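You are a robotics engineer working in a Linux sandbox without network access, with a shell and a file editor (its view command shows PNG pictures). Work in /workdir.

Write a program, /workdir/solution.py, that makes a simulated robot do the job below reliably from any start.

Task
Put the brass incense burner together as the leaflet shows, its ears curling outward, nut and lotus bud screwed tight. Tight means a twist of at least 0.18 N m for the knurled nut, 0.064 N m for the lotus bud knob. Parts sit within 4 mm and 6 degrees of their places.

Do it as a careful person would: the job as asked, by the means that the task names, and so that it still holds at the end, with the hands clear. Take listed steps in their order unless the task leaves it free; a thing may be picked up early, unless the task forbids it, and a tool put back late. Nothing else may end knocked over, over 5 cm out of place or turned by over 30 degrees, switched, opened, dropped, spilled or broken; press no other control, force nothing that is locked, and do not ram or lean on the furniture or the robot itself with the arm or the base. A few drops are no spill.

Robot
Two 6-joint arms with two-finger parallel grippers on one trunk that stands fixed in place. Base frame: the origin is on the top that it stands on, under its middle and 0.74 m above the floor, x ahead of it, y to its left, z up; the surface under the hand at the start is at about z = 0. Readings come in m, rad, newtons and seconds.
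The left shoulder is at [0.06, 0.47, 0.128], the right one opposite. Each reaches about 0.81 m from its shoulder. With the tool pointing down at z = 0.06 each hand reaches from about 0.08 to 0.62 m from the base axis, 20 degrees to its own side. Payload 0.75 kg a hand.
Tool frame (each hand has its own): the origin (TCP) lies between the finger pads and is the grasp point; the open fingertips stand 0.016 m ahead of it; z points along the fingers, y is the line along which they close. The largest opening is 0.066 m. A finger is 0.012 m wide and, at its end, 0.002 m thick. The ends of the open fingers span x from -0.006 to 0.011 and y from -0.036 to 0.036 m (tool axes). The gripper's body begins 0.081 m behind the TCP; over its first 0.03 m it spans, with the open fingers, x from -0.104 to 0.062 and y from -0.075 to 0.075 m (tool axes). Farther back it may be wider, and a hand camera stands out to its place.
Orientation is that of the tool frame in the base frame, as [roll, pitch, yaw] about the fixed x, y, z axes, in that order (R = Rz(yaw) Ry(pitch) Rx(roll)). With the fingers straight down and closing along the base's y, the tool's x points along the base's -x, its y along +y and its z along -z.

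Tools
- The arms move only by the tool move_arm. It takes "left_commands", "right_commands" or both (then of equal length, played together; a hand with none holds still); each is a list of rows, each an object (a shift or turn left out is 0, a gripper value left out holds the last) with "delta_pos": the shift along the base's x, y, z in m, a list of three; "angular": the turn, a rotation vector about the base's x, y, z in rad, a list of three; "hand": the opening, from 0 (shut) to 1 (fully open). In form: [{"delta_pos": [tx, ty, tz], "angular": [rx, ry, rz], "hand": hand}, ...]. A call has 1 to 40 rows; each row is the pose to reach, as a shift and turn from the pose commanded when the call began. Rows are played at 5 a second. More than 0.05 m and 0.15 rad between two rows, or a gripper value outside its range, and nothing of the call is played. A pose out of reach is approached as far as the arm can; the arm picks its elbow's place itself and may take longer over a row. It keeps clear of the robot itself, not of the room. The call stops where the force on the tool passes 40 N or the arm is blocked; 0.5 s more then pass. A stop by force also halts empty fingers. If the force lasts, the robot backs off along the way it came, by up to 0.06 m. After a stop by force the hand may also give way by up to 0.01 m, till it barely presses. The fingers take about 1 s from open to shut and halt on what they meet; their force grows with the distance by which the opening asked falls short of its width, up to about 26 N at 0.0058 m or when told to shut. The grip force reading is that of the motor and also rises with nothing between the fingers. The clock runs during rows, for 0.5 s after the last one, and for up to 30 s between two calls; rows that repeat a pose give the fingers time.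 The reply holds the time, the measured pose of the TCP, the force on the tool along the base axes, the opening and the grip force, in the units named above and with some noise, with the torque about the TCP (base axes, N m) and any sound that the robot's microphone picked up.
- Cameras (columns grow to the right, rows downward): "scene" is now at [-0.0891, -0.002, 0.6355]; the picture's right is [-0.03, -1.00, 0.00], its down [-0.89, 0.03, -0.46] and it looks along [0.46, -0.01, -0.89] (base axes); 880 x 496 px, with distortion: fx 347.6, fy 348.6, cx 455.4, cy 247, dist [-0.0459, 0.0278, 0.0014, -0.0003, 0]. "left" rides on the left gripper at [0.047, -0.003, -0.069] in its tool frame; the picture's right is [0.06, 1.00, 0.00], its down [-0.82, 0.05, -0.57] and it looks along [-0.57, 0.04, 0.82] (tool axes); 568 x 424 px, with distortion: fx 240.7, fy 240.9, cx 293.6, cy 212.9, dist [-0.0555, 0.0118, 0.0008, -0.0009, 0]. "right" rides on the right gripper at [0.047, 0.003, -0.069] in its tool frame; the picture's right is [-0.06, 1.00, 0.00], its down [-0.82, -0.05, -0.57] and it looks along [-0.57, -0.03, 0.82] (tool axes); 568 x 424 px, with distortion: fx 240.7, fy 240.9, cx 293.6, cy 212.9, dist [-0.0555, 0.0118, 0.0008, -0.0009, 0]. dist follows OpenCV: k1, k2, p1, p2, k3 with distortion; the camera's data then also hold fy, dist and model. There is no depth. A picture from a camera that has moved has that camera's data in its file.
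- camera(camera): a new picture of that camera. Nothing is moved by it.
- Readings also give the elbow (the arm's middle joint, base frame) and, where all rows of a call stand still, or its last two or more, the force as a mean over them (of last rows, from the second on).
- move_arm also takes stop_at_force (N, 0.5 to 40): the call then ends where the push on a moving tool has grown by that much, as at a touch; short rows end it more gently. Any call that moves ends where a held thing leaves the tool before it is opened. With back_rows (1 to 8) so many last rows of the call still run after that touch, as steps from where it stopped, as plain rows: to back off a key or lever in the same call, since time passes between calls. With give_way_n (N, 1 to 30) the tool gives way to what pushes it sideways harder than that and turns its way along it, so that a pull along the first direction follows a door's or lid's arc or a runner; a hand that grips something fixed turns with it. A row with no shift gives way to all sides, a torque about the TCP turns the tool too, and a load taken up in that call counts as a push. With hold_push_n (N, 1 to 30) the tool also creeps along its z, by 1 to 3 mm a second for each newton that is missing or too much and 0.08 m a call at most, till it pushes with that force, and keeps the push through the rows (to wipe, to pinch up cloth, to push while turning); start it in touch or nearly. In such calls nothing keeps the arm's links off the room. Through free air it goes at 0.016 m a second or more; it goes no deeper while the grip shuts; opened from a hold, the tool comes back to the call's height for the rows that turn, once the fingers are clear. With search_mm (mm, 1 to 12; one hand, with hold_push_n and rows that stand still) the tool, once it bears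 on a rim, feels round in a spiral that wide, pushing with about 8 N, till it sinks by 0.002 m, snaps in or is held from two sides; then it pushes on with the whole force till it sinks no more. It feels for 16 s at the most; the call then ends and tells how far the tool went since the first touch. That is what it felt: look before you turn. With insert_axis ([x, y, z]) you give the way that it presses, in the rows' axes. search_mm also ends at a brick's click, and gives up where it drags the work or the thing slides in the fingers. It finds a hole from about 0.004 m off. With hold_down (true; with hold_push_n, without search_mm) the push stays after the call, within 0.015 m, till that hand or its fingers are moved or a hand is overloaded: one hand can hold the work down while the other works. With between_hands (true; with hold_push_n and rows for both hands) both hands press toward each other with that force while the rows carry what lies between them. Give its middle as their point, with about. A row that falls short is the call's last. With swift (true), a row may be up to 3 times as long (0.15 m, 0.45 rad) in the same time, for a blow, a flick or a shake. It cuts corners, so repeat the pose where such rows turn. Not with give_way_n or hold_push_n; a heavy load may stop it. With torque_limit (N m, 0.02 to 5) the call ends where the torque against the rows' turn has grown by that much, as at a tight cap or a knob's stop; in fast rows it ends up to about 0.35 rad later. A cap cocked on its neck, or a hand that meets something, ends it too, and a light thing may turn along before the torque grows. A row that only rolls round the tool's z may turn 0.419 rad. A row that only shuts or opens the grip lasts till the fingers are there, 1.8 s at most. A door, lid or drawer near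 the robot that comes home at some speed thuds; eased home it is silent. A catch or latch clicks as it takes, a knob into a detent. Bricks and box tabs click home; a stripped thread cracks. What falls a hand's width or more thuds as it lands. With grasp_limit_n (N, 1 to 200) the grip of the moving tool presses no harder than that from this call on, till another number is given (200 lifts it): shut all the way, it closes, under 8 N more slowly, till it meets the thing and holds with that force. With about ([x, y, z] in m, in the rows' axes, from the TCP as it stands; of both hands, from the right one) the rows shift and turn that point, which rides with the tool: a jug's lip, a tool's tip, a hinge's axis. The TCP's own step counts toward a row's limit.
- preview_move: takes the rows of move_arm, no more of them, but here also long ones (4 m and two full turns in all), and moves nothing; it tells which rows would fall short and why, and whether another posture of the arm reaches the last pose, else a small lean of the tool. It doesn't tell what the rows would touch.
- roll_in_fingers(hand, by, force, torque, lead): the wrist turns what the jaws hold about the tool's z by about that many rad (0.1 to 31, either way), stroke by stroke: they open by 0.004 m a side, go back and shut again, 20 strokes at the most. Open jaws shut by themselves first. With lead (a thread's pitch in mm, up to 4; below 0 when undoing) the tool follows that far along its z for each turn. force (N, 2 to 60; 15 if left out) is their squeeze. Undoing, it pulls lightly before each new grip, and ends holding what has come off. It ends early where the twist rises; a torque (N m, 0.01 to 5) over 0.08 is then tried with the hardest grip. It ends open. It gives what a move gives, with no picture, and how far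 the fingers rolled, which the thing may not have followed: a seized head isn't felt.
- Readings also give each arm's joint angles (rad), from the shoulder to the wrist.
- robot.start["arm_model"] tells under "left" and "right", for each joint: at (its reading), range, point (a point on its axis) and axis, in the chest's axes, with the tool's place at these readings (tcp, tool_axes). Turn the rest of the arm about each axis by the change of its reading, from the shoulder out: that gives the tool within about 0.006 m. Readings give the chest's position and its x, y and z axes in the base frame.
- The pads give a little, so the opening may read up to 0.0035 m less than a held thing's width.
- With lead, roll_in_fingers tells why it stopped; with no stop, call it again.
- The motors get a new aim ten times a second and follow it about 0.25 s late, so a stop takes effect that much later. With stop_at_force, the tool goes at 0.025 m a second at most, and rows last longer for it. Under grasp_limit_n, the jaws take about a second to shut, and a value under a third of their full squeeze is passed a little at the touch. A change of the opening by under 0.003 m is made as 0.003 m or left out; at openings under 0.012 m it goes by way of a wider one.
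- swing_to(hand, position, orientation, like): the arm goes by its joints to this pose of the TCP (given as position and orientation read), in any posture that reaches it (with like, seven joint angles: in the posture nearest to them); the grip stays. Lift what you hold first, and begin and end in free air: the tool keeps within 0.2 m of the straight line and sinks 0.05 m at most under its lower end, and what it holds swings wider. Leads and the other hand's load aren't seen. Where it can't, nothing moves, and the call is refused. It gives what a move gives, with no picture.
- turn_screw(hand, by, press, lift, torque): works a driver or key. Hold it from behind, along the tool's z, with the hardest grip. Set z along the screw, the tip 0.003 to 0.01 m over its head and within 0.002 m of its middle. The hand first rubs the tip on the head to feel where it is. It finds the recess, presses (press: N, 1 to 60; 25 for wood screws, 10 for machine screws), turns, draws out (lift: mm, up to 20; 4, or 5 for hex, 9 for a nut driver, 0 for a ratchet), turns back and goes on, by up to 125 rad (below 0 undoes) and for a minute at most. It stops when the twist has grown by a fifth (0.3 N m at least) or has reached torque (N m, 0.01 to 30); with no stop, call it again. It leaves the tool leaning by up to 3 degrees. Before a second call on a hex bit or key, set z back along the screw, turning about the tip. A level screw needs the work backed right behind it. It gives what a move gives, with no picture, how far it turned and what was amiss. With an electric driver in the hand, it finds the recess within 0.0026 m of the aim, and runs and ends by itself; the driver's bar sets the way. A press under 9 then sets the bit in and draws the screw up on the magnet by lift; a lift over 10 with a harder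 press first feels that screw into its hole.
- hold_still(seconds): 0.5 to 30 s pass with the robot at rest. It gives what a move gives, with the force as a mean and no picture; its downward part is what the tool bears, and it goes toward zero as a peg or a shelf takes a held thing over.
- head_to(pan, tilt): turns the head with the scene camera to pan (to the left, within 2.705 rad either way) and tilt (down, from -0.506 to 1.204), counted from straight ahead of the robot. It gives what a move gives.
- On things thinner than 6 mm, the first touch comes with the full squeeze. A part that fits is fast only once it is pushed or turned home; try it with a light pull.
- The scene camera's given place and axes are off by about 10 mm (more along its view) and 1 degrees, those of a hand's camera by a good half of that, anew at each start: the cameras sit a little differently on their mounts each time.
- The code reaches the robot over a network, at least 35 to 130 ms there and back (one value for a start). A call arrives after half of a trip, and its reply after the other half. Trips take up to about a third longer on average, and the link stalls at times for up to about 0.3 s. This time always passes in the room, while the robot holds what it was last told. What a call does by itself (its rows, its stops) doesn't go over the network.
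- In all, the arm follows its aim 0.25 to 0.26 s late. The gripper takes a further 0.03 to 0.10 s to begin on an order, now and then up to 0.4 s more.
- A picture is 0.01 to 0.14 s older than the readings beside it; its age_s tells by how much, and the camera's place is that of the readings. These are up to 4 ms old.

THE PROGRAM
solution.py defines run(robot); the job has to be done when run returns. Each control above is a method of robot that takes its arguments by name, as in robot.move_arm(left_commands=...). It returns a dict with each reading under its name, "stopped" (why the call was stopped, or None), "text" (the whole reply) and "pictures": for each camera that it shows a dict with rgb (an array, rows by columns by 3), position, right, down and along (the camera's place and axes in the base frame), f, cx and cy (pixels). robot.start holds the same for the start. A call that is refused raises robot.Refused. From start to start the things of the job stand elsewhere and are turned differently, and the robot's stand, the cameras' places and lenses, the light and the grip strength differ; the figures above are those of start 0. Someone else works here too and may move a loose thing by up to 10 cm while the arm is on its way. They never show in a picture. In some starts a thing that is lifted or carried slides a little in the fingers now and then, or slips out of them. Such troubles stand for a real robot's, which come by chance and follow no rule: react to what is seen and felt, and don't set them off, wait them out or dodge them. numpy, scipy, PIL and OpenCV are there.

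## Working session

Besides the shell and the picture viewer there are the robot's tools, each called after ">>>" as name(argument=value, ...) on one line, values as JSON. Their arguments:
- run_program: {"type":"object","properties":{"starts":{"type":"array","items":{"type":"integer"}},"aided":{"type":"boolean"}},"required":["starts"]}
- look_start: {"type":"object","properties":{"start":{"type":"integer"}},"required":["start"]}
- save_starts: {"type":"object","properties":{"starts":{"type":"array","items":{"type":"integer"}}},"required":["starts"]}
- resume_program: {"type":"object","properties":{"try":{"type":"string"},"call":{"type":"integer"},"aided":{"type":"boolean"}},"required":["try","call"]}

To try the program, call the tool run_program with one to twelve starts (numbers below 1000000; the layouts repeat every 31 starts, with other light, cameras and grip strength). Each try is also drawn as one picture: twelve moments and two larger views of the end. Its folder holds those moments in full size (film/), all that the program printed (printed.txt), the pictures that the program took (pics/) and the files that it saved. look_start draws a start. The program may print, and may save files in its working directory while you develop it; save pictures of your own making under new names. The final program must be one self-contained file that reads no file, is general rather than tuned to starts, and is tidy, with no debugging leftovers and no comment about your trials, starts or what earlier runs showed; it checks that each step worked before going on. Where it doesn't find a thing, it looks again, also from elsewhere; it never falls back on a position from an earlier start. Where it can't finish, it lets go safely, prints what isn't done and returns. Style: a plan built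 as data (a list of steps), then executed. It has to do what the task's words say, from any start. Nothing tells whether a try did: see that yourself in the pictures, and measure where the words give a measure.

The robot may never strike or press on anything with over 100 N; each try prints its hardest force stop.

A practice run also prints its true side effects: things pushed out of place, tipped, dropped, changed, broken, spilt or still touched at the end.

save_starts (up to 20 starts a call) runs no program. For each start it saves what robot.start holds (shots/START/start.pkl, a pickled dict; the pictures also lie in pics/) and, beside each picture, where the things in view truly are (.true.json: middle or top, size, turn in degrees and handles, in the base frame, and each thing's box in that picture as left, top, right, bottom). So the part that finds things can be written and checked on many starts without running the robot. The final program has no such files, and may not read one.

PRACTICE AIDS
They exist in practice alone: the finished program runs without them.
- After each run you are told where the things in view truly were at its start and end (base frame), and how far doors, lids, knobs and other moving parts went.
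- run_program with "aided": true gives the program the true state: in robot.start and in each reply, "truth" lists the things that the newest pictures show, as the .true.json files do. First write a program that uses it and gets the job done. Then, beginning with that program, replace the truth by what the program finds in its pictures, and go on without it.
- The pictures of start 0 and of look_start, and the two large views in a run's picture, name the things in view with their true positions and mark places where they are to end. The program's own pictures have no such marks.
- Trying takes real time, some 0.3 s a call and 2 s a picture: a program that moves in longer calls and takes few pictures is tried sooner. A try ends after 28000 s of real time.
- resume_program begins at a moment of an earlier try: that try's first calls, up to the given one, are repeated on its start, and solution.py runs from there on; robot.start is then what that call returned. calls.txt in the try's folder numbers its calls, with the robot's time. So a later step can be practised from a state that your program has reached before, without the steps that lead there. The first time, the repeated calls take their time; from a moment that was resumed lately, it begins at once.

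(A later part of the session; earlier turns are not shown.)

```bash
cd /workdir; cat src/a_head.py src/c_parts.py src/g_arm.py src/f_belief.py; cat tools/ed.py tools/devrig.py; cat tools/ev.sh tools/log.sh
```

```text
"""Assembles the brass incense burner: finds the parts, fits them by sight and touch, screws them tight."""
from dataclasses import dataclass
from functools import cached_property

import cv2
import numpy as np
from scipy.linalg import block_diag
from scipy.spatial import ConvexHull
from scipy.spatial.transform import Rotation

MM = 1e-3
UP = np.array([0.0, 0.0, 1.0])


class Trouble(Exception):
    """A step did not come out as it should."""


# ---------------------------------------------------------------- geometry

def unit(a):
    return a / (np.linalg.norm(a, axis=-1, keepdims=True) + 1e-12)


def ramp(x, low, high):
    return np.clip((x - low) / (high - low), 0, 1)


def wrap(angle):
    return (angle + np.pi) % (2 * np.pi) - np.pi


def turn(vector):
    return cv2.Rodrigues(np.asarray(vector, float))[0]


def turn_vector(rotation):
    return cv2.Rodrigues(np.ascontiguousarray(rotation))[0].ravel()


def about(axis, angle):
    """Rotation matrices about a coordinate axis (0, 1 or 2) for any array of angles."""
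    angle = np.asarray(angle, float)
    i, j = (axis + 1) % 3, (axis + 2) % 3
    out = np.zeros(angle.shape + (3, 3))
    out[..., axis, axis] = 1
    out[..., i, i] = out[..., j, j] = np.cos(angle)
    out[..., j, i] = np.sin(angle)
    out[..., i, j] = -np.sin(angle)
    return out


def pose(position=(0, 0, 0), rotation=np.eye(3)):
    position, rotation = np.asarray(position, float), np.asarray(rotation, float)
    out = np.zeros(np.broadcast_shapes(position.shape[:-1], rotation.shape[:-2]) + (4, 4))
    out[..., :3, :3], out[..., :3, 3], out[..., 3, 3] = rotation, position, 1
    return out


def inverse(frame):
    return np.linalg.inv(frame)


def place(frame, points):
    """Points given in a frame, expressed in that frame's parent."""
    points = np.asarray(points, float)
    if points.ndim == 1:
        return frame[..., :3, :3] @ points + frame[..., :3, 3]
    return points @ np.swapaxes(frame[..., :3, :3], -1, -2) + frame[..., None, :3, 3]


def shifted(frame, shift):
    return pose(frame[..., :3, 3] + shift, frame[..., :3, :3])


def turned(frame, vector, centre):
    rotation = turn(vector)
    return pose(centre - rotation @ centre, rotation) @ frame


def turn_between(a, b):
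    """The shortest turn that takes direction a to direction b."""
    axis = np.cross(a, b)
    return unit(axis) * np.arctan2(np.linalg.norm(axis), a @ b)


def heading(frame):
    return np.arctan2(frame[..., 1, 0], frame[..., 0, 0])


# ---------------------------------------------------------------- the burner's parts

HALF_TURN = pose(rotation=about(2, np.pi))
SOCKET_RADIUS, SOCKET_TOP = 70.4, 39.6

FOOT = Shape(Lathe([(0, 0), (66, 0), (66, 8.5), (31, 22), (4, 22), (4, 78), (3.2, 80), (0, 80)], (2, 3, 4, 6)))
STEM = Shape(Lathe([(6.7, 0), (18.3, 0), (25.2, 14), (25.2, 22), (18.3, 36), (6.7, 36), (6.7, 0)], (0, 1, 4, 5)))
SOCKET = Shape(box(60.9, 63.6, 16.8, 15.7, SOCKET_TOP), box(77.2, 79.9, 16.8, 15.7, SOCKET_TOP),
               box(60.9, 79.9, 2.7, 15.7, SOCKET_TOP, 7.05), box(60.9, 79.9, 2.7, 15.7, SOCKET_TOP, -7.05),
               box(50, 60.9, 11, 25, 34.4))
BOWL = Shape(Lathe([(4.5, 0), (20, 0), (34.7, 4), (49.3, 12), (54.1, 20), (56, 26.4), (53, 37), (49.3, 44), (48.4, 48),
                    (50, 49), (50, 56), (46.2, 56), (46.2, 30), (40, 16), (24, 3), (4.5, 3), (4.5, 0)],
                   (9, 10, 11, 15))) + SOCKET + SOCKET.at(HALF_TURN)
NUT = Shape(Lathe([(4.5, 10), (4.5, 0), (9.7, 0), (9.7, 18.8), (13.3, 18.8), (13.3, 39), (0, 39)], (1, 2, 3, 4, 5)))
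EAR = Shape(box(-5, 5, 7.6, 0, 22.4), slab([(-6.5, 22.4), (6.5, 22.4), (10.1, 49.7), (-3.1, 49.7)], 7.6),
            slab([(-3.1, 49.7), (10.1, 49.7), (18.9, 65.6), (13.7, 80), (1.2, 66.8)], 7.6),
            slab([(23.2 + 10.8 * np.cos(a), 74.4 + 10.8 * np.sin(a)) for a in np.arange(20) * np.pi / 10], 10))
NECK = Shape(Lathe([(24.6, 6.4), (41, 6.4), (41, 0), (44, 0), (44, 6.4), (54, 6.4), (54, 10.5), (28.5, 10.5),
                    (28.5, 28), (25.9, 28), (24.6, 25.6), (24.6, 6.4)], range(10)))
CUP = Shape(Lathe([(0, 0), (20.4, 0), (22.9, 3.7), (22.9, 22), (27.5, 22), (27.5, 36), (25.4, 36), (25.4, 31), (0, 31)],
                  (4, 5, 6)))
LID = Shape(Lathe([(0, 0), (36, 0), (36, 3), (32.7, 6), (32.7, 33.8), (22.5, 43.4), (11, 47.7), (11, 61.6), (3, 61.6),
                   (3, 71), (1.5, 73), (0, 73)], (6, 7, 8)))
BUD = Shape(Lathe([(3.3, 8), (3.3, 0), (9, 0), (9, 4.8), (13.2, 12.3), (13.2, 24.2), (0, 42.2)], (1, 2)))
HOLDER = Shape(box(15.1, 35.3, 18.4, 8, 28.2))
STAND = Shape(box(-60, 60, 60, 0, 8)) + HOLDER + HOLDER.at(HALF_TURN)
IN_STAND = [side @ pose([25.2 * MM, 0, 8 * MM]) for side in (np.eye(4), HALF_TURN)]
LEAFLET_WIDTH = 0.42

ARM_BASES = {"left": pose([0.06, 0.47, 0]), "right": pose([0.06, -0.47, 0])}
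PLATE = Block([(111.7 * np.cos(a), 111.7 * np.sin(a), z) for a in np.radians(np.arange(22.5, 360, 45)) for z in (0, 7)])
TURRET = Shape(Lathe([(0, 0), (72, 0), (72, 130), (0, 130)]), box(-200, 0, 112, 0, 50))
MAST_FOOT = Lathe([(0, 0), (47, 0), (47, 60), (0, 60)])
MAST = Shape(MAST_FOOT, box(-170, -110, 62, 300, 301))
LANDMARKS = Shape(MAST_FOOT, *[(PLATE, base) for base in ARM_BASES.values()])


def lying(radius, middle):
    """A turned part on its side, its base toward +x."""
    return pose([middle * MM, 0, radius * MM], about(1, -np.pi / 2))



def fingers(opening):
    """Both fingers in the tool's frame, drawn a little too large."""
    corners = np.array([(10, -0.5, 17.5), (-2, -0.5, 17.5), (10, 3, 17.5), (-2, 3, 17.5), (-18, 3, -30), (18, 3, -30),
                        (18, 20, -25), (-18, 20, -25), (23, 30, -50), (-26, 6, -55), (-26, 32, -55), (23, 6, -50)])
    return Shape(*[Block((corners + [0, opening / 2 / MM, 0]) * [1, side, 1]) for side in (1, -1)])


class FingerOutline:
    """The fingers' outline as their own camera sees it."""
    middle = np.zeros(3)

    def __init__(self, opening):
        corners = np.array([(16.96, 17.96, -25), (8.74, -0.32, 16.54), (-0.82, -0.85, 15.21), (-16.98, 3.55, -30)]) * MM
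        shares = [np.linspace(0, 0.96, 30), np.linspace(0.15, 0.85, 12), np.linspace(0.04, 1, 30)]
        runs = list(zip(corners + [0, opening / 2, 0], np.diff(corners, axis=0), shares))
        points = np.concatenate([start + np.outer(share, run) for start, run, share in runs])
        tangents = np.concatenate([np.tile(unit(run), (len(share), 1)) for _, run, share in runs])
        self.points, self.tangents = np.r_[points, points * [1, -1, 1]], np.r_[-tangents, tangents * [1, -1, 1]]

    def edges(self, *_):
        return self.points, self.tangents, np.ones(len(self.points), bool)

# ---------------------------------------------------------------- the arms

UPPER_ARM, FOREARM, HAND, ELBOW_OFFSET = 0.30588, 0.2999, 0.1997, 0.196
JOINT_LOW = np.array([-3.0, -1.7, 0.42, -2.7, 0.25, -2.95])
JOINT_HIGH = np.array([3.0, 1.2, 2.92, 2.7, 2.1, 2.95])
JOINT_SAG = np.array([0, 23, 6, 0, 2, 0]) * 1e-3
JOINT_PLAY = np.array([4, 21, 10, 4, 6, 4]) * 1e-3
JOINT_DOUBT = np.r_[[25] * 6, 15, 15, 20, [4] * 6] * 1e-3
FULL_OPENING = 0.066


def between(a, b, shares):
    """Poses on the straight way from a to b."""
    vector = turn_vector(b[:3, :3] @ a[:3, :3].T)
    return np.array([pose(a[:3, 3] + share * (b - a)[:3, 3], turn(share * vector) @ a[:3, :3]) for share in shares])


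def gap(a, b):
    """The distance and the angle between two poses."""
    return np.linalg.norm((a - b)[:3, 3]), np.linalg.norm(turn_vector(a[:3, :3] @ b[:3, :3].T))


def within_limits(postures):
    return bool(((postures > JOINT_LOW - 0.12) & (postures < JOINT_HIGH + 0.08)).all())


class Arm:
    """One arm: its kinematics, and moves that allow for the friction and sag of its soft joints."""

    def __init__(self, robot, side, belief):
        self.robot, self.side, self.belief = robot, side, belief
        self.shoulder = place(ARM_BASES[side], [0, 0, 0.128])
        self.errors, self.slot = np.zeros(15), belief.enrol(self, np.diag(JOINT_DOUBT ** 2))
        self.sag, self.play, self.way = JOINT_SAG.copy(), JOINT_PLAY.copy(), np.zeros(6)
        self.friction_doubt = np.array([np.diag([0.012, 0.3 * play]) ** 2 for play in JOINT_PLAY])
        self.reading = self.load = None
        self.read(robot.start)
        self.command, self.learnt_at = self.forward(self.reading - self.sag), self.reading
        self.mount = inverse(self.read_tool) @ camera_pose(robot.start["pictures"][side])
        self.camera = Body(belief)
        self.camera.put(self, self.mount, spread(5, 0.5))

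    def links(self, q):
        """The frames at the six joints; the last is the tool's."""
        frame, out = pose(self.shoulder), []
        upper = UPPER_ARM * about(1, ELBOW_OFFSET)[:, 2]
        for k, (axis, length) in enumerate([(2, 0 * UP), (1, 0 * UP), (1, upper), (2, FOREARM * UP), (1, 0 * UP), (2, HAND * UP)]):
            frame = frame @ pose(length, about(axis, q[..., k]))
            out.append(frame)
        return out

    def forward(self, q):
        return self.links(q)[-1]

    def backward(self, frames):
        """Joint angles for tool poses, with the elbow up and the wrist bent down."""
        wrist = place(frames, [0, 0, -HAND]) - self.shoulder
        cosine = ((wrist ** 2).sum(-1) - UPPER_ARM ** 2 - FOREARM ** 2) / (2 * UPPER_ARM * FOREARM)
        bend = np.arccos(np.clip(cosine, -1, 1))
        waist = np.arctan2(wrist[..., 1], wrist[..., 0])
        lean = (np.arctan2(np.hypot(wrist[..., 0], wrist[..., 1]), wrist[..., 2])
                - np.arctan2(FOREARM * np.sin(bend), UPPER_ARM + FOREARM * np.cos(bend)))
        rest = np.swapaxes(about(2, waist) @ about(1, lean + bend), -1, -2) @ frames[..., :3, :3]
        return np.stack([waist, lean - ELBOW_OFFSET, bend + ELBOW_OFFSET, np.arctan2(rest[..., 1, 2], rest[..., 0, 2]),
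                         np.arccos(np.clip(rest[..., 2, 2], -1, 1)), np.arctan2(rest[..., 2, 1], -rest[..., 2, 0])], -1)

    def error_terms(self, q):
        """How the true joint angles depart from the read ones: by fixed offsets, by flexing, and by a local rest."""
        links = self.links(q)
        flex = np.zeros((6, 3))
        for k, joint in enumerate((1, 2, 4)):
            flex[joint, k] = np.cross(place(links[5], [0, 0, -0.1]) - links[joint][:3, 3], -UP) @ links[joint][:3, 1]
        return np.c_[np.eye(6), flex / [0.5, 0.3, 0.1], np.eye(6)]

    def slope(self, point):
        """How all errors shift a point that rides with the tool, and turn it."""
        axes = [(frame[:3, axis], frame[:3, 3]) for frame, axis in zip(self.links(self.posture), (2, 1, 1, 2, 1, 2))]
        by_joint = np.array([np.r_[np.cross(axis, point - at), axis] for axis, at in axes]).T
        return self.belief.columns(self.slot, by_joint @ self.error_terms(self.reading))

    def correct(self, change):
        self.errors = self.errors + change

    def unsettle(self, keep, first=9):
        """Forgets a share of the local errors, as after a move or a change of load; or, from the first on, of all."""
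        self.errors[first:] *= keep
        doubt = np.diag(JOINT_DOUBT[first:] ** 2) * (1 - keep ** 2)
        self.belief.loosen(slice(self.slot.start + first, self.slot.stop), doubt, keep)

    @property
    def posture(self):
        return self.reading + self.error_terms(self.reading) @ self.errors

    @property
    def frame(self):
        return self.forward(self.posture)

    def note(self, read_tool):
        before, self.read_tool, self.reading = self.reading, read_tool, self.backward(read_tool)
        if before is not None:
            self.unsettle(np.exp(-np.linalg.norm(self.reading - before) / 1.5))

    def read(self, reply):
        self.note(pose(reply[self.side + "_position"], Rotation.from_euler("xyz", reply[self.side + "_orientation"]).as_matrix()))
        self.width, self.reply = reply[self.side + "_gripper_width"], reply

    def view(self, stuff="parts"):
        picture = self.robot.camera(camera=self.side)["pictures"][self.side]
        self.note(camera_pose(picture) @ inverse(self.mount))
        return View(picture, self.camera.frame, stuff, None if stuff == "robot" else fingers(self.width).at(self.frame))

    def restate(self):
        """Gives the command anew as a whole pose. Rows only shift it, so this is how it gets known exactly."""
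        self.command = self.forward(self.reading - self.sag)
        self.read(self.robot.swing_to(hand=self.side, position=self.command[:3, 3].tolist(),
                                      orientation=Rotation.from_matrix(self.command[:3, :3]).as_euler("xyz").tolist(),
                                      like=list(self.reply[self.side + "_joint angles"])))

    def send(self, frames, opening=None, **options):
        """Plays commanded poses as rows. Tells whether all of them ran."""
        hand = {} if opening is None else {"hand": float(np.clip(opening / FULL_OPENING, 0, 1))}
        for first in range(0, len(frames), 40):
            rows, vector = [], np.zeros(3)
            for frame in frames[first:first + 40]:
                short = turn_vector(frame[:3, :3] @ self.command[:3, :3].T)
                vector = min(short, short - 2 * np.pi * unit(short), key=lambda other: np.linalg.norm(other - vector))
                rows.append({"delta_pos": (frame - self.command)[:3, 3].tolist(), "angular": vector.tolist(), **hand})
            self.read(self.robot.move_arm(**{self.side + "_commands": rows}, **options))
            self.command = frames[first + len(rows) - 1]
            if self.reply["stopped"] or "out of reach" in self.reply["text"]:
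                stopped = self.reply
                self.restate()
                self.reply = stopped
                return False
        return True

    def follow(self, postures, opening=None, free=True):
        """Goes through true postures, each joint commanded as far past its goal as its friction holds it back."""
        last, commands, moved = self.reading, [self.backward(self.command)], np.zeros(6, bool)
        for posture in postures:
            goal = posture - self.error_terms(posture) @ self.errors
            moving = abs(goal - last) > 0.001
            self.way = np.where(moving, np.sign(goal - last), self.way)
            last, moved = np.where(moving, goal, last), moved | moving
            commands.append(np.where(moving, goal - self.sag + self.way * self.play, commands[-1]))
        frames = []
        for a, b in zip(commands, commands[1:]):
            distance, angle = gap(self.forward(a), self.forward(b))
            frames += list(self.forward(np.linspace(a, b, int(max(distance / 0.04, angle / 0.125)) + 2)[1:]))
        if not self.send(frames + frames[-1:], opening):
            raise Trouble(f"the {self.side} arm was stopped: {self.reply['stopped'] or 'out of reach'}")
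        if free:
            self.learn_friction(self.reading - last, moved * self.way)

    def learn_friction(self, miss, way):
        """A small Kalman filter per joint for its sag and for the half width of its friction."""
        travel, self.learnt_at = np.linalg.norm(self.reading - self.learnt_at), self.reading
        self.friction_doubt[:, 0, 0] += (0.3 * JOINT_PLAY + 0.002) ** 2 * (min(travel, 1) + 0.03)
        self.friction_doubt[:, 1, 1] += (0.1 * JOINT_PLAY) ** 2 * (min(travel, 1) + 0.03)
        slope = np.c_[abs(way), -way]
        shared = np.einsum("jab,jb->ja", self.friction_doubt, slope)
        gain = shared / ((shared * slope).sum(1) + 0.002 ** 2)[:, None]
        self.friction_doubt -= gain[:, :, None] * shared[:, None]
        self.sag, self.play = self.sag + gain[:, 0] * miss, np.maximum(self.play + gain[:, 1] * miss, 0)

    def line(self, goal, step=0.02, opening=None, free=True):
        """Moves the tool straight to a pose, by rows of this length."""
        distance, angle = gap(self.frame, goal)
        count = int(max(distance / step, angle / 0.1)) + 1
        postures = self.backward(between(self.frame, goal, np.arange(1, count + 1) / count))
        if not within_limits(postures):
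            raise Trouble(f"the {self.side} arm does not reach there")
        self.follow(postures, opening, free)

    def settle(self, goal, within=MM, step=0.02):
        """Moves to a pose in free air, and corrects until the tool is over it."""
        for _ in range(4):
            self.line(goal, step)
            if np.linalg.norm((self.frame - goal)[:3, 3] * [1, 1, 0.4]) < within:
                return

    def open_to(self, opening, **options):
        self.send([self.command] * 2, opening, **options)

    def ease(self, opening=None):
        """Takes back whatever push the command still holds, so that the arm stays put when it lets go."""
        self.send([self.forward(self.reading - self.sag)] * 2, opening)

    def twist(self, to, step=0.4, **options):
        """Rolls the wrist to an angle. Tells whether it got there."""
        by = to - self.backward(self.command)[5]
        return self.send(self.command @ pose(rotation=about(2, np.linspace(0, by, int(abs(by) / step) + 2)[1:])), **options)

# ---------------------------------------------------------------- what is known, and how well

def cross_matrix(a):
    return np.cross(np.eye(3), a)


class Belief:
    """One Kalman filter over the errors of both arms, their cameras and all things."""

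    def __init__(self):
        self.covariance, self.members = np.zeros((0, 0)), []

    def enrol(self, member, covariance):
        first = len(self.covariance)
        self.covariance = block_diag(self.covariance, covariance)
        self.members.append(member)
        return slice(first, len(self.covariance))

    def columns(self, slot, slope):
        out = np.zeros((6, len(self.covariance)))
        out[:, slot] = slope
        return out

    def loosen(self, slot, covariance, keep=1.0):
        """Keeps a share of what is known about these errors, and adds new doubt."""
        self.covariance[slot] *= keep
        self.covariance[:, slot] *= keep
        self.covariance[slot, slot] += covariance

    def doubt(self, slope):
        return slope @ self.covariance @ slope.T

    def surprise(self, slope, departure, noise):
        return departure @ np.linalg.solve(self.doubt(slope) + noise, departure)

    def update(self, slope, departure, noise):
        gain = self.covariance @ slope.T @ np.linalg.inv(self.doubt(slope) + noise)
        self.covariance -= gain @ slope @ self.covariance
        self.covariance = (self.covariance + self.covariance.T) / 2
        for member in self.members:
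            member.correct(gain[member.slot] @ departure)


class Body:
    """Something with an uncertain pose that rides on a parent: an arm, another body, or None for the table."""

    def __init__(self, belief):
        self.belief, self.slot = belief, belief.enrol(self, np.zeros((6, 6)))
        self.parent = self.local = None

    def put(self, parent, local, covariance):
        self.parent, self.local = parent, local
        self.belief.loosen(self.slot, covariance, keep=0)

    @property
    def ground(self):
        return self.parent.frame if self.parent else np.eye(4)

    @property
    def frame(self):
        return self.ground @ self.local

    @property
    def pivot(self):
        return np.zeros(3) if isinstance(self.parent, Arm) else self.local[:3, 3]

    def own_slope(self, point):
        axes, lever = self.ground[:3, :3], point - place(self.ground, self.pivot)
        return np.block([[axes, -cross_matrix(lever) @ axes], [0 * axes, axes]])

    def slope(self, point):
        """How all errors shift a point that rides with the body, and turn it."""
        return self.belief.columns(self.slot, self.own_slope(point)) + (self.parent.slope(point) if self.parent else 0)

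    def correct(self, change):
        if self.local is not None:
            self.local = shifted(turned(self.local, change[3:], self.pivot), change[:3])
def sub(f,a,b):
    f='/workdir/'+f; s=open(f).read(); assert s.count(a)==1,(f,a,s.count(a)); open(f,'w').write(s.replace(a,b))
def cut(f,a,b,new):
    f='/workdir/'+f; s=open(f).read(); assert s.count(a)==1,(f,a,s.count(a)); i=s.index(a); j=s.index(b,i+1) if b else len(s); open(f,'w').write(s[:i]+new+s[j:])
A,B,C,V,S,F,G,H,P,J,K,L=['src/'+n+'.py' for n in 'a_head b_shapes c_parts d_vision e_survey f_belief g_arm h_grips i_plan j_world k_work l_main'.split()]; DEV='tools/devrig.py'

# ---- dev only
import pickle as _pk, time as _time, traceback as _tb, copy as _cp
np.set_printoptions(precision=1, suppress=True, linewidth=220)
class Recorder:
    def __init__(s, robot):
        s._r = robot; s.start = robot.start; s.Refused = robot.Refused; s.log = [('start', None, robot.start)]; s.truth = {}; s.notes = []; s.states = {}; s.t = 0; s.held = set()
        s._note(robot.start)
    def _note(s, r):
        s.t = r.get('t', s.t); ears = []
        for o in r.get('truth', []):
            n = o['name'].split()[-1].replace('knob', 'bud')
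            if n == 'ear': ears.append(o)
            else:
                old = s.truth.get(n); s.truth[n] = o
                if old and n not in s.held and np.linalg.norm(np.subtract(old['centre'], o['centre'])) > .012: say('JUMP', n, old['centre'], o['centre'], 'tilt', o['tilt'])
        if ears: s.truth['ears'] = ears
    def __getattr__(s, name):
        f = getattr(s._r, name)
        def call(**k):
            r = f(**k); s._note(r)
            q = dict(r)
            if q.get('pictures'): q['pictures'] = {c: dict(p, rgb=None, png=cv2.imencode('.jpg', p['rgb'][..., ::-1], [cv2.IMWRITE_JPEG_QUALITY, 97, cv2.IMWRITE_JPEG_SAMPLING_FACTOR, cv2.IMWRITE_JPEG_SAMPLING_FACTOR_444])[1]) for c, p in q['pictures'].items()}
            s.log.append((name, k, q))
            odd = [l for l in r['text'].split('\n') if ':' not in l or l.split(':')[0].strip() in ('heard', 'stopped', 'note')]
            if name != 'camera' and (r.get('stopped') or odd): say('!!', name, r.get('stopped'), odd)
            return r
        return call
    def save(s): _pk.dump(dict(log=s.log, notes=s.notes, states=s.states), open('log.pkl', 'wb')); print('\n' * 3 + ' ' * 2000)
REC = None
def say(*a): print('[%d %.0fs]' % (len(REC.log) - 1, REC.t), *a)
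def true_of(th):
    if 'ear' in th.name: return min(REC.truth.get('ears', []), key=lambda o: np.linalg.norm(o['centre'] - th.middle), default=None)
    return REC.truth.get(th.name)
def true_err(th):
    o = true_of(th)
    return '' if o is None else 'err %s tilt %d' % ((th.middle - o['centre']) * 1e3, o['tilt'])
def dump(w):
    ref = lambda p: None if p is None else getattr(p, 'name', None) or p.side
    return _cp.deepcopy(dict(P=w.belief.covariance, leaflet=w.leaflet, scene=w.scene_mount, head=w.head, alikes=[t.name for t in w.look_alikes],
        things={n: (ref(t.parent), t.local, t.inspected, t.grip and vars(t.grip), t.seated) for n, t in w.things.items()},
        arms=[({k: v for k, v in vars(a).items() if isinstance(v, (np.ndarray, float))}, a.camera.local) for a in w.arms]))
def restore(robot, S):
    w = Work(robot); w.belief.covariance, w.leaflet, w.scene_mount, w.head = S['P'], S['leaflet'], S['scene'], S['head']
    w.look_alikes = [w.things[n] for n in S.get('alikes', [])]
    by = {**w.things, **{a.side: a for a in w.arms}, None: None}
    for n, (p, l, i, g, *z) in S['things'].items():
        w.things[n].seated = bool(z and z[0])
        t = w.things[n]; t.parent, t.local, t.inspected, t.grip = by[p], l, i, g and Grip(**g)
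        if g: t.parent.load = t
    for a, (d, c) in zip(w.arms, S['arms']): vars(a).update(d); a.camera.local = c
    return w
def mark(w, tag): REC.states[tag] = (len(REC.log) - 1, dump(w)); say('== mark', tag)
def _wrap(cls, name, before=None, after=None):
    f = getattr(cls, name)
    def g(self, *a, **k):
        if before: before(self, *a, **k)
        r = f(self, *a, **k)
        if after: after(r, self, *a, **k)
        return r
    setattr(cls, name, g)
def _fit(fit, w, arm, view, th, **k):
    d, N = w.evidence(th, fit); s = w.belief.surprise(w.sight_line(arm, th), d, N)
    REC.notes.append(dict(call=len(REC.log) - 1, name=th.name, cam=view.frame, tool=arm.frame, width=arm.width, expected=fit.expected, frame=fit.frame, q=fit.quality, n=fit.count, s=s, prior=np.linalg.inv(fit.belief),
                          hands=[(a.width, a.frame) for a in w.arms], held=bool(th.grip), world={t.name: t.frame for t in w.known()}, grips=[t.name for t in w.known() if t.grip], noise=N, d=d))
    dd = fit.departure(fit.frame)
    say('   fit %s %s q %.2f n %d s %.0f' % (arm.side[0], th.name, fit.quality, fit.count, s), dd[:3] * 1e3, np.degrees(dd[3:]))
def _look(seen, w, arm, *things, **k):
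    if REC.truth and things: say('      ', ' | '.join('%s %s' % (t.name, true_err(t)) for t in things))
def trace():
    _wrap(World, 'fit', after=_fit); _wrap(World, 'look', after=_look)
    _wrap(Work, 'take', before=lambda w, th, m: say('TAKE', th.name, m.arm.side, 'pitch %.0f' % np.degrees(np.arcsin(-(m.start @ m.grip.frame)[2, 0])), 'cost %.1f' % m.cost, 'final' if m.final else 'relay'))
    _wrap(Work, 'attach', before=lambda w, arm, th, g, h: say('  gripped width %.1f' % (arm.width * 1e3), 'off', (inverse(arm.frame) @ th.frame @ h)[:3, 3] * 1e3))
    _wrap(Work, 'attach', after=lambda r, w, a, th, *x: setattr(REC, 'held', {th.name}))
    _wrap(Work, 'slide', before=lambda w, th, m: say('SLIDE', m.arm.side, m.start[:2, 3] * 1e3, m.end[:2, 3] * 1e3, 'pitch %.0f' % np.degrees(np.arcsin(-(m.start @ m.grip.frame)[2, 0])), 'cost %.1f' % m.cost), after=lambda r, w, th, m: say('slid', th.middle * 1e3, true_err(th)))
    _wrap(World, 'post_watcher', after=lambda r, w, a, f: say('WATCHER', r and (inverse(f) @ r.camera.frame)[:3, 3] * 1e3))
    _wrap(Work, 'set_down', before=lambda w, th, f, *a: say('SET DOWN', th.name, f[:3, 3] * 1e3))
    _wrap(Work, 'fit_in', before=lambda w, st, m: say('FIT IN', st.part))
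    _wrap(Work, 'lower', after=lambda r, w, arm, aim, h, lo, *a, **k: say('  lower from %.1f to %.1f: at %.1f' % (h * 1e3, lo * 1e3, r * 1e3), 'side', (arm.frame - aim)[:2, 3] * 1e3, 'F', np.array(arm.reply[arm.side + '_wrist_force'])))
    _wrap(Work, 'feel_tip', after=lambda r, w, a, s, aim: say('  felt', true_err(a.load), '|', true_err(s)))
    _wrap(World, 'inspect', after=lambda r, w, th: say('inspected', th.name, true_err(th), 'yaw %.0f' % np.degrees(heading(th.frame @ pose(rotation=about(2, np.pi / 2))) - np.pi / 2), (true_of(th) or {}).get('yaw')))
    _wrap(World, 'pick_out', after=lambda r, w, sv, t: say('found', r, t.name, r and true_err(t)))
    _wrap(World, 'lose', before=lambda w, t: say('LOSE', t.name, _tb.extract_stack()[-3].name))
    _wrap(Work, 'back_out', before=lambda w: say('BACK OUT'))
    _wrap(Trouble, '__init__', before=lambda e, *a: say('TROUBLE', *a, [f.name for f in _tb.extract_stack()[-8:-2] if f.name != 'g']))
    _wrap(Work, 'fit_in', before=lambda w, st, m: mark(w, 'in ' + st.part))
    _wrap(Work, 'tighten', before=lambda w, a, st, *x: mark(w, 'tighten ' + st.part))
    _wrap(World, 'calibrate', after=lambda r, w, a: say('mount', a.side, r, (a.camera.local - a.mount)[:3, 3] * 1e3))
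    _wrap(Arm, 'twist', after=lambda r, a, to, *x, **k: say('  twist', k, r, 'roll %.3f cmd %.3f' % (a.reading[5], a.backward(a.command)[5]), 'z %.1f' % (a.frame[2, 3] * 1e3), 'F', np.array(a.reply[a.side + '_wrist_force']), 'Tz %.2f' % (a.read_tool[:3, 2] @ a.reply[a.side + '_wrist_torque']), 'w %.1f' % (a.width * 1e3)))
    _wrap(Work, 'regrip', after=lambda r, w, a, st, *x: say('  regrip', 'h %.1f' % (w.things[st.part].local[2, 3] * 1e3), 'in hand', (inverse(a.frame) @ w.things[st.part].frame)[:3, 3] * 1e3, 'w %.1f' % (a.width * 1e3), {n: (REC.truth[n]['centre'][2], REC.truth[n]['yaw']) for n in (st.part, *st.marks, 'foot') if n in REC.truth}))
def rig(robot, resume=None):
    global REC
    REC = Recorder(robot); trace()
    if resume:
        import glob
        D = _pk.load(open(sorted(glob.glob('/workdir/runs/%s*/log.pkl' % resume[0]))[0], 'rb'))
        REC.start = dict(D['log'][0][2], **{k: v for k, v in robot.start.items() if k != 'pictures'}); REC.log[0] = ('start', None, REC.start)
        return restore(REC, D['states'][resume[1]][1])
    return Work(REC)
def steps(w, first=0, last=99):
    try:
        for act, step in PLAN[first:last]:
            mark(w, act.__name__ + ' ' + step.part); w.perform(getattr(Work, act.__name__), step)
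        say('ALL DONE')
    except Trouble: say('GIVEN UP')
    except Exception: say('CRASH', _tb.format_exc()[-900:])
    REC.save()
    try: w.perform(Work.finish, None); REC.camera(camera='scene')
    except Exception: say('FINISH FAILED', _tb.format_exc()[-600:])
    REC.save()
#!/bin/sh
for d in /workdir/runs/$1*; do echo "=== $d"; grep -E "TROUBLE|LOSE|JUMP|!!|CRASH|GIVEN|ALL DONE" $d/printed.txt | grep -v "torque grew" | sed 's/(the readings are.*one//; s/; the commanded pose is now the measured one//; s/  */ /g' | cut -c1-150 | head -${2:-14}; done
#!/bin/sh
# log.sh run from to [grep -v pattern]
awk -v a=$2 -v b=$3 '/^\[[0-9]+ /{n=substr($1,2)+0} n>=a&&n<=b' $(ls -d /workdir/runs/$1* | head -1)/printed.txt | grep -v "${4:-^$}" | sed 's/  */ /g; s/\[ /[/g' | cut -c1-190
```

```bash
cd /workdir; cat src/d_vision.py src/e_survey.py; cat tools/plansim.py
```

```text
# ---------------------------------------------------------------- pictures

CLOTH = np.array([90, 115, 82], np.float32)


def camera_pose(picture):
    u, _, v = np.linalg.svd(np.array([picture["right"], picture["down"], picture["along"]]).T)
    return pose(picture["position"], u @ v)


class View:
    """A picture, the place it was taken from, what screens it, and the maps that fitting needs."""

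    def __init__(self, picture, frame=None, stuff="parts", screen=None):
        self.rgb = picture["rgb"]
        self.image = cv2.GaussianBlur(self.rgb.astype(np.float32), (0, 0), 0.6)
        self.size = np.array(self.rgb.shape[1::-1])
        self.focal = np.array([picture["f"], picture["fy"]])
        self.centre = np.array([picture["cx"], picture["cy"]])
        self.distortion = np.array(picture["dist"])
        self.frame = camera_pose(picture) if frame is None else frame
        self.open = np.pad(np.ones(self.size[::-1] - 6, np.float32), 3)
        self.stuff, self.screen = stuff, screen

    @property
    def eye(self):
        return self.frame[:3, 3]

    @cached_property
    def green(self):
        r, g, b = self.image.transpose(2, 0, 1)
        return (g > 1.1 * r) & (g > 1.1 * b) & (g > 25)

    @cached_property
    def cloth(self):
        return np.median(self.image[self.green], 0) if self.green.sum() > 500 else CLOTH

    @cached_property
    def tints(self):
        """The shares of red, green and blue, with the camera's colour cast taken out."""
        colour = self.image * (CLOTH / CLOTH[1] * self.cloth[1] / self.cloth)
        return colour.transpose(2, 0, 1) / (colour.sum(2) + 30)

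    @cached_property
    def warmth(self):
        return self.tints[0] - self.tints[2]

    @cached_property
    def material(self):
        """How much each pixel looks like what is sought: any of the parts, yellow brass alone, or the robot's grey."""
        r, g, _ = self.image.transpose(2, 0, 1)
        if self.stuff == "robot":
            grey = ramp(r / (g + 1) * self.cloth[1] / self.cloth[0], 1.1, 1.25)
            return np.maximum(grey, ramp(g / self.cloth[1], 0.6, 0.4)) * ramp(self.warmth, 0.22, 0.14)
        warm = np.maximum(ramp(self.warmth, 0.12, 0.3), ramp(r, 170, 210) * ramp(r - g, -15, -3))
        if self.stuff == "brass":
            return warm * np.maximum(ramp(self.tints[1] - self.tints[2], 0.09, 0.15), ramp(g, 170, 200))
        return warm

    @cached_property
    def edge_maps(self):
        """Evidence for an outline facing each of 16 ways, then for an inner edge lying each of 8 ways."""
        level = cv2.dilate(self.image, np.ones((3, 3))) + 25
        gx, gy = (cv2.Sobel(self.image, cv2.CV_32F, a, 1 - a, scale=0.25) / level for a in (1, 0))
        xx, yy, xy = (gx * gx).sum(2), (gy * gy).sum(2), (gx * gy).sum(2)
        ways = np.c_[np.cos(np.arange(16) * np.pi / 8), np.sin(np.arange(16) * np.pi / 8)].astype(np.float32)
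        steep = [np.sqrt(np.maximum(c * c * xx + s * s * yy + 2 * c * s * xy, 0)) for c, s in ways[:8]]
        steep = [ramp(steep[k] - steep[k - 4], 0.01, 0.15) for k in range(8)]
        ahead = [cv2.warpAffine(self.material, np.float32([[1, 0, -2 * c], [0, 1, -2 * s]]), tuple(self.size),
                                borderMode=cv2.BORDER_REPLICATE) for c, s in ways]
        maps = [steep[k % 8] * ahead[k - 8] * (1 - 0.7 * ahead[k]) for k in range(16)]
        maps += [0.7 * steep[k] * np.minimum(ahead[k], ahead[k + 8]) for k in range(8)]
        return np.stack([cv2.GaussianBlur(m, (0, 0), 1.2) * self.open for m in maps])

    def pixels(self, points):
        local = (np.asarray(points) - self.eye) @ self.frame[:3, :3]
        x, y = np.moveaxis(local[..., :2] / np.maximum(local[..., 2:], MM), -1, 0)
        rr = np.minimum(x * x + y * y, 3.0)
        k1, k2, p1, p2, _ = self.distortion
        gain = 1 + rr * (k1 + k2 * rr)
        bent = [x * gain + 2 * p1 * x * y + p2 * (rr + 2 * x * x), y * gain + p1 * (rr + 2 * y * y) + 2 * p2 * x * y]
        return np.stack(bent, -1) * self.focal + self.centre

    def rays(self, pixels):
        lens = np.array([[self.focal[0], 0, self.centre[0]], [0, self.focal[1], self.centre[1]], [0, 0, 1]])
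        flat = cv2.undistortPoints(np.array(pixels, float).reshape(-1, 1, 2), lens, self.distortion)[:, 0]
        return np.c_[flat, np.ones(len(flat))] @ self.frame[:3, :3].T

    def on_level(self, pixels, height):
        rays = self.rays(pixels)
        return self.eye + rays * (height - self.eye[2]) / np.minimum(rays[:, 2:], -1e-3)

    def sample(self, image, pixels):
        pixels = pixels.astype(np.float32)
        return cv2.remap(image, pixels[..., 0], pixels[..., 1], cv2.INTER_LINEAR, borderMode=cv2.BORDER_REPLICATE)

    def is_open(self, pixels):
        x, y = np.moveaxis(np.clip(np.round(pixels), 0, self.size - 1).astype(int), -1, 0)
        return self.open[y, x]

    def hide(self, points, margin=3):
        """Leaves out of all fits what lies behind the convex hull of these points."""
        hull = cv2.convexHull(np.round(self.pixels(points)).astype(np.int32))
        cv2.fillConvexPoly(self.open, hull, 0)
        cv2.polylines(self.open, [hull], True, 0, 2 * margin)

    def normals(self, points, tangents):
        pixels = self.pixels(points)
        along = unit(self.pixels(points + 0.1 * MM * tangents) - pixels)
        return pixels, np.c_[along[:, 1], -along[:, 0]]

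    def nearest_edges(self, pixels, normals, outer, reach):
        """For each expected edge point: how far along its normal the edge is found, and how surely."""
        steps = np.arange(-reach - 2.5, reach + 2.51, 0.5)
        lines = pixels[:, None] + steps[:, None] * normals[:, None]
        aside = np.c_[-normals[:, 1], normals[:, 0]][:, None]
        left, centre, right = (self.sample(self.image, lines + k * aside) for k in (-1.5, 0, 1.5))
        colour, material = (left + centre + right) / 3, self.sample(self.material, lines)
        inner, beyond = material[:, 1:-9], material[:, 9:-1]
        level = np.maximum(colour[:, 5:-3], colour[:, 3:-5]).mean(1, keepdims=True) + 25
        steep = np.linalg.norm((colour[:, 5:-3] - colour[:, 3:-5]) / level, axis=2)
        askew = np.linalg.norm((left - right)[:, 5:-5] / level, axis=2) / 3
        before, here, after, steps = steep[:, :-2], steep[:, 1:-1], steep[:, 2:], steps[5:-5]
        sure = np.where(outer[:, None], (0.4 + 0.6 * inner) * (1 - 0.7 * beyond), 0.4 + 0.6 * np.maximum(inner, beyond))
        sure = sure * (here >= after) * (here > before) * ramp(here, 0.015, 0.09) * ramp(askew / (here + 1e-6), 0.6, 0.25)
        merit = sure * (1 + np.minimum(here, 0.3)) * np.exp(-0.5 * (steps / (0.6 * reach)) ** 2)
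        best = np.arange(len(pixels)), merit.argmax(1)
        fraction = (before[best] - after[best]) / np.minimum(before[best] - 2 * here[best] + after[best], -1e-9)
        return steps[best[1]] + 0.25 * np.clip(fraction, -1, 1), sure[best]


# ---------------------------------------------------------------- fitting shapes to edges

def spread(shift, rotation):
    """A covariance from standard deviations: shift in mm, rotation in degrees, one or three of each."""
    return np.diag(np.r_[np.broadcast_to(shift, 3) * MM, np.radians(np.broadcast_to(rotation, 3))] ** 2)


class Fit:
    """Finds the pose of a shape in a view, near an expected pose with a covariance about the shape's middle."""

    def __init__(self, view, shape, expected, covariance, others=None):
        self.view, self.shape, self.expected, self.others = view, shape, expected, others
        self.belief = np.linalg.inv(covariance)
        self.spread = np.linalg.cholesky(covariance)
        self.frame, self.covariance, self.quality, self.merit, self.count = expected, covariance, 0.0, -np.inf, 0

    def edges(self, frame):
        back = inverse(frame)
        eye = place(back, self.view.eye)
        step = max(np.linalg.norm(eye - self.shape.middle) * 3.5 / self.view.focal[0], MM)
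        edges = self.shape.edges(eye, step, self.others and self.others.at(back))
        if self.view.screen:
            points = place(frame, edges[0])
            seen = self.view.screen.last_hit(points, unit(self.view.eye - points)) < 0
            edges = [values[seen] for values in edges]
        return edges

    def departure(self, frame):
        middle = self.shape.middle
        return np.r_[place(frame, middle) - place(self.expected, middle),
                     turn_vector(frame[:3, :3] @ self.expected[:3, :3].T)]

    def moved(self, frame, change):
        return shifted(turned(frame, change[3:], place(frame, self.shape.middle)), change[:3])

    def measure(self, frame, edges, reach):
        """The edge offsets in pixels, their weights, and how they change with the pose."""
        points, tangents = place(frame, edges[0]), edges[1] @ frame[:3, :3].T
        pixels, normals = self.view.normals(points, tangents)
        offset, weight = self.view.nearest_edges(pixels, normals, edges[2], reach)
        shown = self.view.is_open(pixels)
        weight = weight * shown / (1 + (offset / max(0.3 * reach, 0.5)) ** 2)
        slope = ((self.view.pixels(points + 1e-5 * np.eye(3)[:, None]) - pixels) * normals).sum(2).T / 1e-5
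        return offset, weight, np.c_[slope, np.cross(points - place(frame, self.shape.middle), slope)], shown.sum()

    def settle(self, frame, edges, reaches):
        """Slides the shape onto the nearest edges, and keeps the outcome if it is the best so far."""
        if len(edges[0]) < 8:
            return
        for reach in reaches:
            offset, weight, slope, count = self.measure(frame, edges, reach)
            trust = weight * min(1, 60 / max(count, 1)) * (4 / reach) ** 2
            if reach > 4:
                trust = trust * np.where(edges[2], 3 * weight, 0.1)
            normal = slope.T @ (slope * trust[:, None]) + self.belief
            pull = slope.T @ (trust * offset) - self.belief @ self.departure(frame)
            frame = self.moved(frame, np.linalg.solve(normal, pull))
        away = self.departure(frame)
        quality = weight.sum() / (count + 10)
        merit = quality - 0.004 * away @ self.belief @ away
        if merit > self.merit:
            self.frame, self.quality, self.merit, self.count = frame, quality, merit, count
            self.covariance = np.linalg.inv(normal)

    def scan(self, frame, pixels):
        """Scores shifts of the outline over the picture and returns the best as (score, pose)."""
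        points, tangents, outer = self.edges(frame)
        if len(points) < 8:
            return []
        some = np.linspace(0, len(points) - 1, min(len(points), 160)).astype(int)
        at, normals = self.view.normals(place(frame, points[some]), tangents[some] @ frame[:3, :3].T)
        way = np.round(np.arctan2(normals[:, 1], normals[:, 0]) / (np.pi / 8)).astype(int)
        way = np.where(outer[some], way % 16, 16 + way % 8)[:, None, None]
        grid = np.arange(-pixels, pixels + 1, 2)
        x, y = (np.clip(np.round(at[:, k:k + 1]).astype(int) + grid, 0, self.view.size[k] - 1) for k in (0, 1))
        x, y = x[:, None, :], y[:, :, None]
        score = self.view.edge_maps[way, y, x].sum(0) / (0.7 * self.view.open[y, x].sum(0) + 0.3 * len(some))
        peaks = np.argwhere(score >= cv2.dilate(score, np.ones((5, 5))))
        peaks = peaks[np.argsort(-score[tuple(peaks.T)])[:3]]
        middle = place(frame, self.shape.middle)
        depth = (middle - self.view.eye) @ self.view.frame[:3, 2]
        targets = self.view.eye + depth * self.view.rays(self.view.pixels(middle) + grid[peaks[:, ::-1]])
        return [(score[j, i], shifted(frame, target - middle)) for (j, i), target in zip(peaks, targets)]

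    def run(self, shakes=12, turns=(0,)):
        """Searches as widely as the covariance asks, also from these extra turns about the upright."""
        middle = place(self.expected, self.shape.middle)
        sight = middle - self.view.eye
        distance = np.linalg.norm(sight)
        width = 2.5 * np.linalg.norm(self.spread[:3], 2) / distance
        depth = min(1.5 * np.linalg.norm(unit(sight) @ self.spread[:3]) / distance, 0.2)
        pixels = int(min(width * self.view.focal[0], 80))
        starts = [(0, self.expected)]
        if pixels > 6:
            starts += sorted((found for angle in turns for scale in np.arange(-int(depth / 0.05), int(depth / 0.05) + 1)
                              for found in self.scan(self.moved(self.expected, np.r_[sight * 0.05 * scale, angle * UP]),
                                                     pixels)), key=lambda found: -found[0])[:5]
        for _, frame in starts:
            self.settle(frame, self.edges(frame), (10, 7, 5, 4, 3, 2, 2))
        dice = np.random.default_rng(0)
        for k in range(shakes):
            if k % 4 == 0:
                edges = self.edges(self.frame)
            change = self.spread @ dice.normal(size=6)
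            change[:3] *= min(1, 0.02 / width)
            change[:3] += sight * dice.normal() * min(depth / 2, 0.02)
            change[3:] = np.clip(change[3:], -0.06, 0.06)
            self.settle(self.moved(self.frame, change), edges, (7, 5, 4, 3, 2, 2)[k % 2 * 2:])
        self.merit = -np.inf
        self.settle(self.frame, self.edges(self.frame), (2, 2, 2))
        return self


    def evidence(self):
        """The departure from the expected pose that the picture alone speaks for, and its covariance."""
        information = np.linalg.inv(self.covariance)
        noise = np.linalg.inv(information - 0.999 * self.belief)
        return noise @ information @ self.departure(self.frame), noise

# ---------------------------------------------------------------- finding things on the table

def largest_pieces(mask, least):
    count, labels, stats, _ = cv2.connectedComponentsWithStats(mask.astype(np.uint8))
    return [labels == k for k in 1 + np.argsort(-stats[1:, cv2.CC_STAT_AREA]) if stats[k, cv2.CC_STAT_AREA] >= least]


def pixels_of(mask):
    return np.argwhere(mask)[:, ::-1]


def hull_mask(mask):
    return cv2.fillConvexPoly(np.zeros(mask.shape, np.uint8), cv2.convexHull(pixels_of(mask).astype(np.int32)), 1) > 0


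def grown(mask, pixels):
    disc = cv2.getStructuringElement(cv2.MORPH_ELLIPSE, (2 * abs(pixels) + 1,) * 2)
    return (cv2.dilate if pixels > 0 else cv2.erode)(mask.astype(np.uint8), disc) > 0


def outlines_of(mask):
    return cv2.findContours(mask.astype(np.uint8), cv2.RETR_EXTERNAL, cv2.CHAIN_APPROX_NONE)[0]


class Survey:
    """What one picture shows on the table: the leaflet, and the patches that may be parts."""

    def __init__(self, view):
        self.view = view
        for fixture in (MAST, *[TURRET.at(base) for base in ARM_BASES.values()]):
            view.hide(fixture.corners, 2)
        cloth = largest_pieces(grown(view.green, -2), 0.02 * view.green.size)
        table = hull_mask(np.any(cloth, 0)) if cloth else np.zeros_like(view.green)
        r, g, _ = view.image.transpose(2, 0, 1)
        pale = (g > view.cloth[1]) & (r > 1.22 * g * view.cloth[0] / view.cloth[1]) & (view.warmth < 0.16) & (view.open > 0)
        pale |= (r > 245) & (view.open > 0)
        paper = [piece for piece in map(hull_mask, largest_pieces(grown(grown(pale, 2), -3), 300))
                 if (piece & grown(table, -6)).sum() > 300 and 0.02 < (view.warmth[piece] > 0.16).mean() < 0.4
                 and np.ptp(view.on_level(pixels_of(piece), 0), axis=0).max() > 0.17]
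        paper = hull_mask(np.any(paper, 0)) if paper else np.zeros_like(table)
        self.leaflet = self.front_edge(paper) if paper.any() else None
        things = ((view.warmth > 0.16) & (r > 0.3 * view.cloth[0]) | pale) & grown(table, 6) & ~grown(paper, 3) & (view.open > 0)
        self.mask = np.zeros(things.shape, np.uint8)
        self.patches = []
        for outline in outlines_of(grown(grown(things, 1), -1)):
            patch = cv2.drawContours(np.zeros_like(self.mask), [outline], 0, 1, -1) > 0
            where = view.on_level(pixels_of(patch).mean(0), 0.02)[0]
            area = patch.sum() * (np.linalg.norm(where - view.eye) / view.focal[0]) ** 2
            if 2e-4 < area < 0.06 and grown(table, -3)[patch].mean() > 0.5 and not self.on_leaflet(where):
                self.mask[patch] = 1
                self.patches.append((where, np.array(cv2.boundingRect(outline))))

    def front_edge(self, paper):
        """The leaflet's lower front edge: its middle, the way back from it, and its half length at the most."""
        ground = self.view.on_level(outlines_of(paper)[0][:, 0], 0)[:, :2]
        backs = about(2, np.radians(np.arange(360)))[:, :2, 0]
        depth = ground @ backs.T
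        on_edge = depth < depth.min(0) + 8 * MM
        best = np.argmax(on_edge.sum(0) * (backs @ unit(min(ground, key=np.linalg.norm)) > 0.6))
        back = backs[best]
        across = np.array([-back[1], back[0]])
        along = ground[on_edge[:, best]] @ across
        middle = back * depth[:, best].min() + across * (along.min() + along.max()) / 2
        return middle, back, max(LEAFLET_WIDTH - np.ptp(along) / 2, LEAFLET_WIDTH / 2)

    def on_leaflet(self, point):
        if self.leaflet is None:
            return False
        middle, back, half = self.leaflet
        away = point[:2] - middle
        return away @ back > 0 and abs(away @ [-back[1], back[0]]) < half + 0.5 * away @ back

    def silhouette(self, shape, frame):
        """The shape's image as a small mask, and that mask's corner in the picture."""
        hulls = [self.view.pixels(place(frame, hull)) for hull in shape.hulls]
        corner = np.floor(np.concatenate(hulls).min(0)).astype(int) - 6
        size = np.minimum(np.concatenate(hulls).max(0).astype(int) + 7 - corner, 600)
        mask = np.zeros(size[::-1], np.uint8)
        for hull in hulls:
            cv2.fillConvexPoly(mask, cv2.convexHull(np.round(4 * (hull - corner)).astype(np.int32)), 255, cv2.LINE_AA, 2)
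        return mask > 200, corner

    def match(self, shape, frame, patch):
        """Slides the shape's silhouette over a patch: how well it can cover it (1 at best), and in which pose."""
        inside, corner = self.silhouette(shape, frame)
        if not 0.1 * patch[2:].prod() < inside.size or inside.sum() > 3 * patch[2:].prod():
            return 0, frame
        ring = grown(inside, max(2, min(int(np.sqrt(inside.sum()) / 10), 5))) & ~inside
        kernel = (inside / inside.sum() - 0.5 * ring / ring.sum()).astype(np.float32)
        size = np.array(inside.shape[::-1])
        low = patch[:2] + np.minimum(patch[2:] - size, 0) - 8
        span = np.maximum(patch[2:], size) - np.minimum(patch[2:] - size, 0) + 16
        area = cv2.warpAffine(self.mask, np.float32([[1, 0, -low[0]], [0, 1, -low[1]]]), tuple(span))
        _, score, _, at = cv2.minMaxLoc(cv2.matchTemplate(area.astype(np.float32), kernel, cv2.TM_CCORR))
        middle = place(frame, shape.middle)
        moved = self.view.on_level(self.view.pixels(middle) + low + at - corner, middle[2])[0]
        return score, shifted(frame, moved - middle)

    def candidates(self, shape, rest, yaws, near=None, within=np.inf):
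        """The best (score, pose) of a shape on each patch."""
        found = []
        for where, patch in self.patches:
            if near is None or np.linalg.norm((where - near)[:2]) < within:
                frames = pose([*where[:2], 0], about(2, yaws)) @ rest
                score, frame = max((self.match(shape, frame, patch) for frame in frames), key=lambda m: m[0])
                if score > 0.4:
                    found.append(self.match(shape, frame, patch))
        return found

    def covered(self, shape, frame, margin=0):
        """The rows and columns of the pixels that the shape covers."""
        inside, corner = self.silhouette(shape, frame)
        return tuple(np.clip(pixels_of(grown(inside, margin)) + corner, 0, self.view.size - 1).T[::-1])

    def bare_share(self, shape, frame):
        return self.view.green[self.covered(shape, frame)].mean()

    def explain(self, shape, frame):
        """Takes the shape's pixels out of the patches."""
        self.mask[self.covered(shape, frame, 1)] = 0

import sys; sys.path.insert(0,'/workdir/tools')
from lib import *
class R:
    def __init__(s,st): s.start=st
    def camera(s,camera): return dict(pictures=s.start['pictures'])
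def desc(m):
    T=m.start@m.grip.frame; E=m.end@m.grip.frame
    return '%s%+.0f'%(m.arm.side[0],np.degrees(np.arcsin(-T[2,0])))
def world(s):
    st=pickle.load(open(f'/workdir/shots/{s}/start.pkl','rb')); w=Work(R(st))
    w.viewpoints=lambda:[w.scene_view()]
    T=json.load(open(f'/workdir/shots/{s}/pics/000_scene.true.json'))['things']
    P={o['name'].split()[-1].replace('knob','bud'):o for o in T}
    w.missing=[w.things[n] for n in LARGE_TO_SMALL]
    try: w.find()
    except Trouble: pass
    for n in LARGE_TO_SMALL: w.things[n].lay(true_pose(P[n]),1,1)
    return w
def sim(s):
    w=world(s); t=time.time(); out=[]
    for act,step in PLAN[1:]:
        th=w.things[step.part]; hops=[]
        try:
            if step.part=='foot':
                w.slide=lambda th,m:(out.append('slide %s(%.1f) %s'%(desc(m),m.cost,(m.end-m.start)[:2,3])),th.lay(m.end,1,1)); w.set_out(step); continue
            elif not step.support:
                if np.linalg.norm((th.middle - w.things["foot"].middle)[:2]) > ELBOW_ROOM - 0.02: continue
                goals=lambda:w.waiting_places(th); manner={}; hops.append('*')
            else: goals=lambda:w.seats(step); manner=dict(lift=step.lift,on_burner=True,upright=bool(step.torque))
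            for k in range(5):
                m=w.planner(th).choose(*goals(),**manner); hops.append(desc(m)+('(%.0f)'%m.cost if k==0 else ''))
                if m.final: break
                th.lay(m.end,1,1)
            if step.watched:
                a=m.arm; keep=a.reading; a.reading=a.backward(shifted(m.end,.035*UP)@m.grip.frame); got=[]
                w.travel=lambda b,t,o:got.append(t@b.mount); f=shifted(m.end,.02*UP); w.post_watcher(a,f); a.reading=keep
                e=got and place(inverse(f),got[0][:3,3]); hops.append('W%.0f/%.0f'%(np.degrees(np.arctan2(abs(e[1]),e[0])),1e3*np.linalg.norm(e)) if got else 'NOWATCH')
            if step.support: sp=w.things[step.support]; th.put(sp,inverse(sp.frame)@m.end,spread(1,1))
            else: th.lay(m.end,1,1)
        except Trouble as e:
            hops.append('FAIL')
            if step.support: sp=w.things[step.support]; th.put(sp,step.seats[-1 if 'sec' in step.part else 0],spread(1,1))
        out.append(step.part.split()[-1]+':'+','.join(hops))
    print(s,' '.join(out),'%.0fs'%(time.time()-t),flush=True)
if __name__=='__main__':
    for s in eval(sys.argv[1]): sim(s)
```

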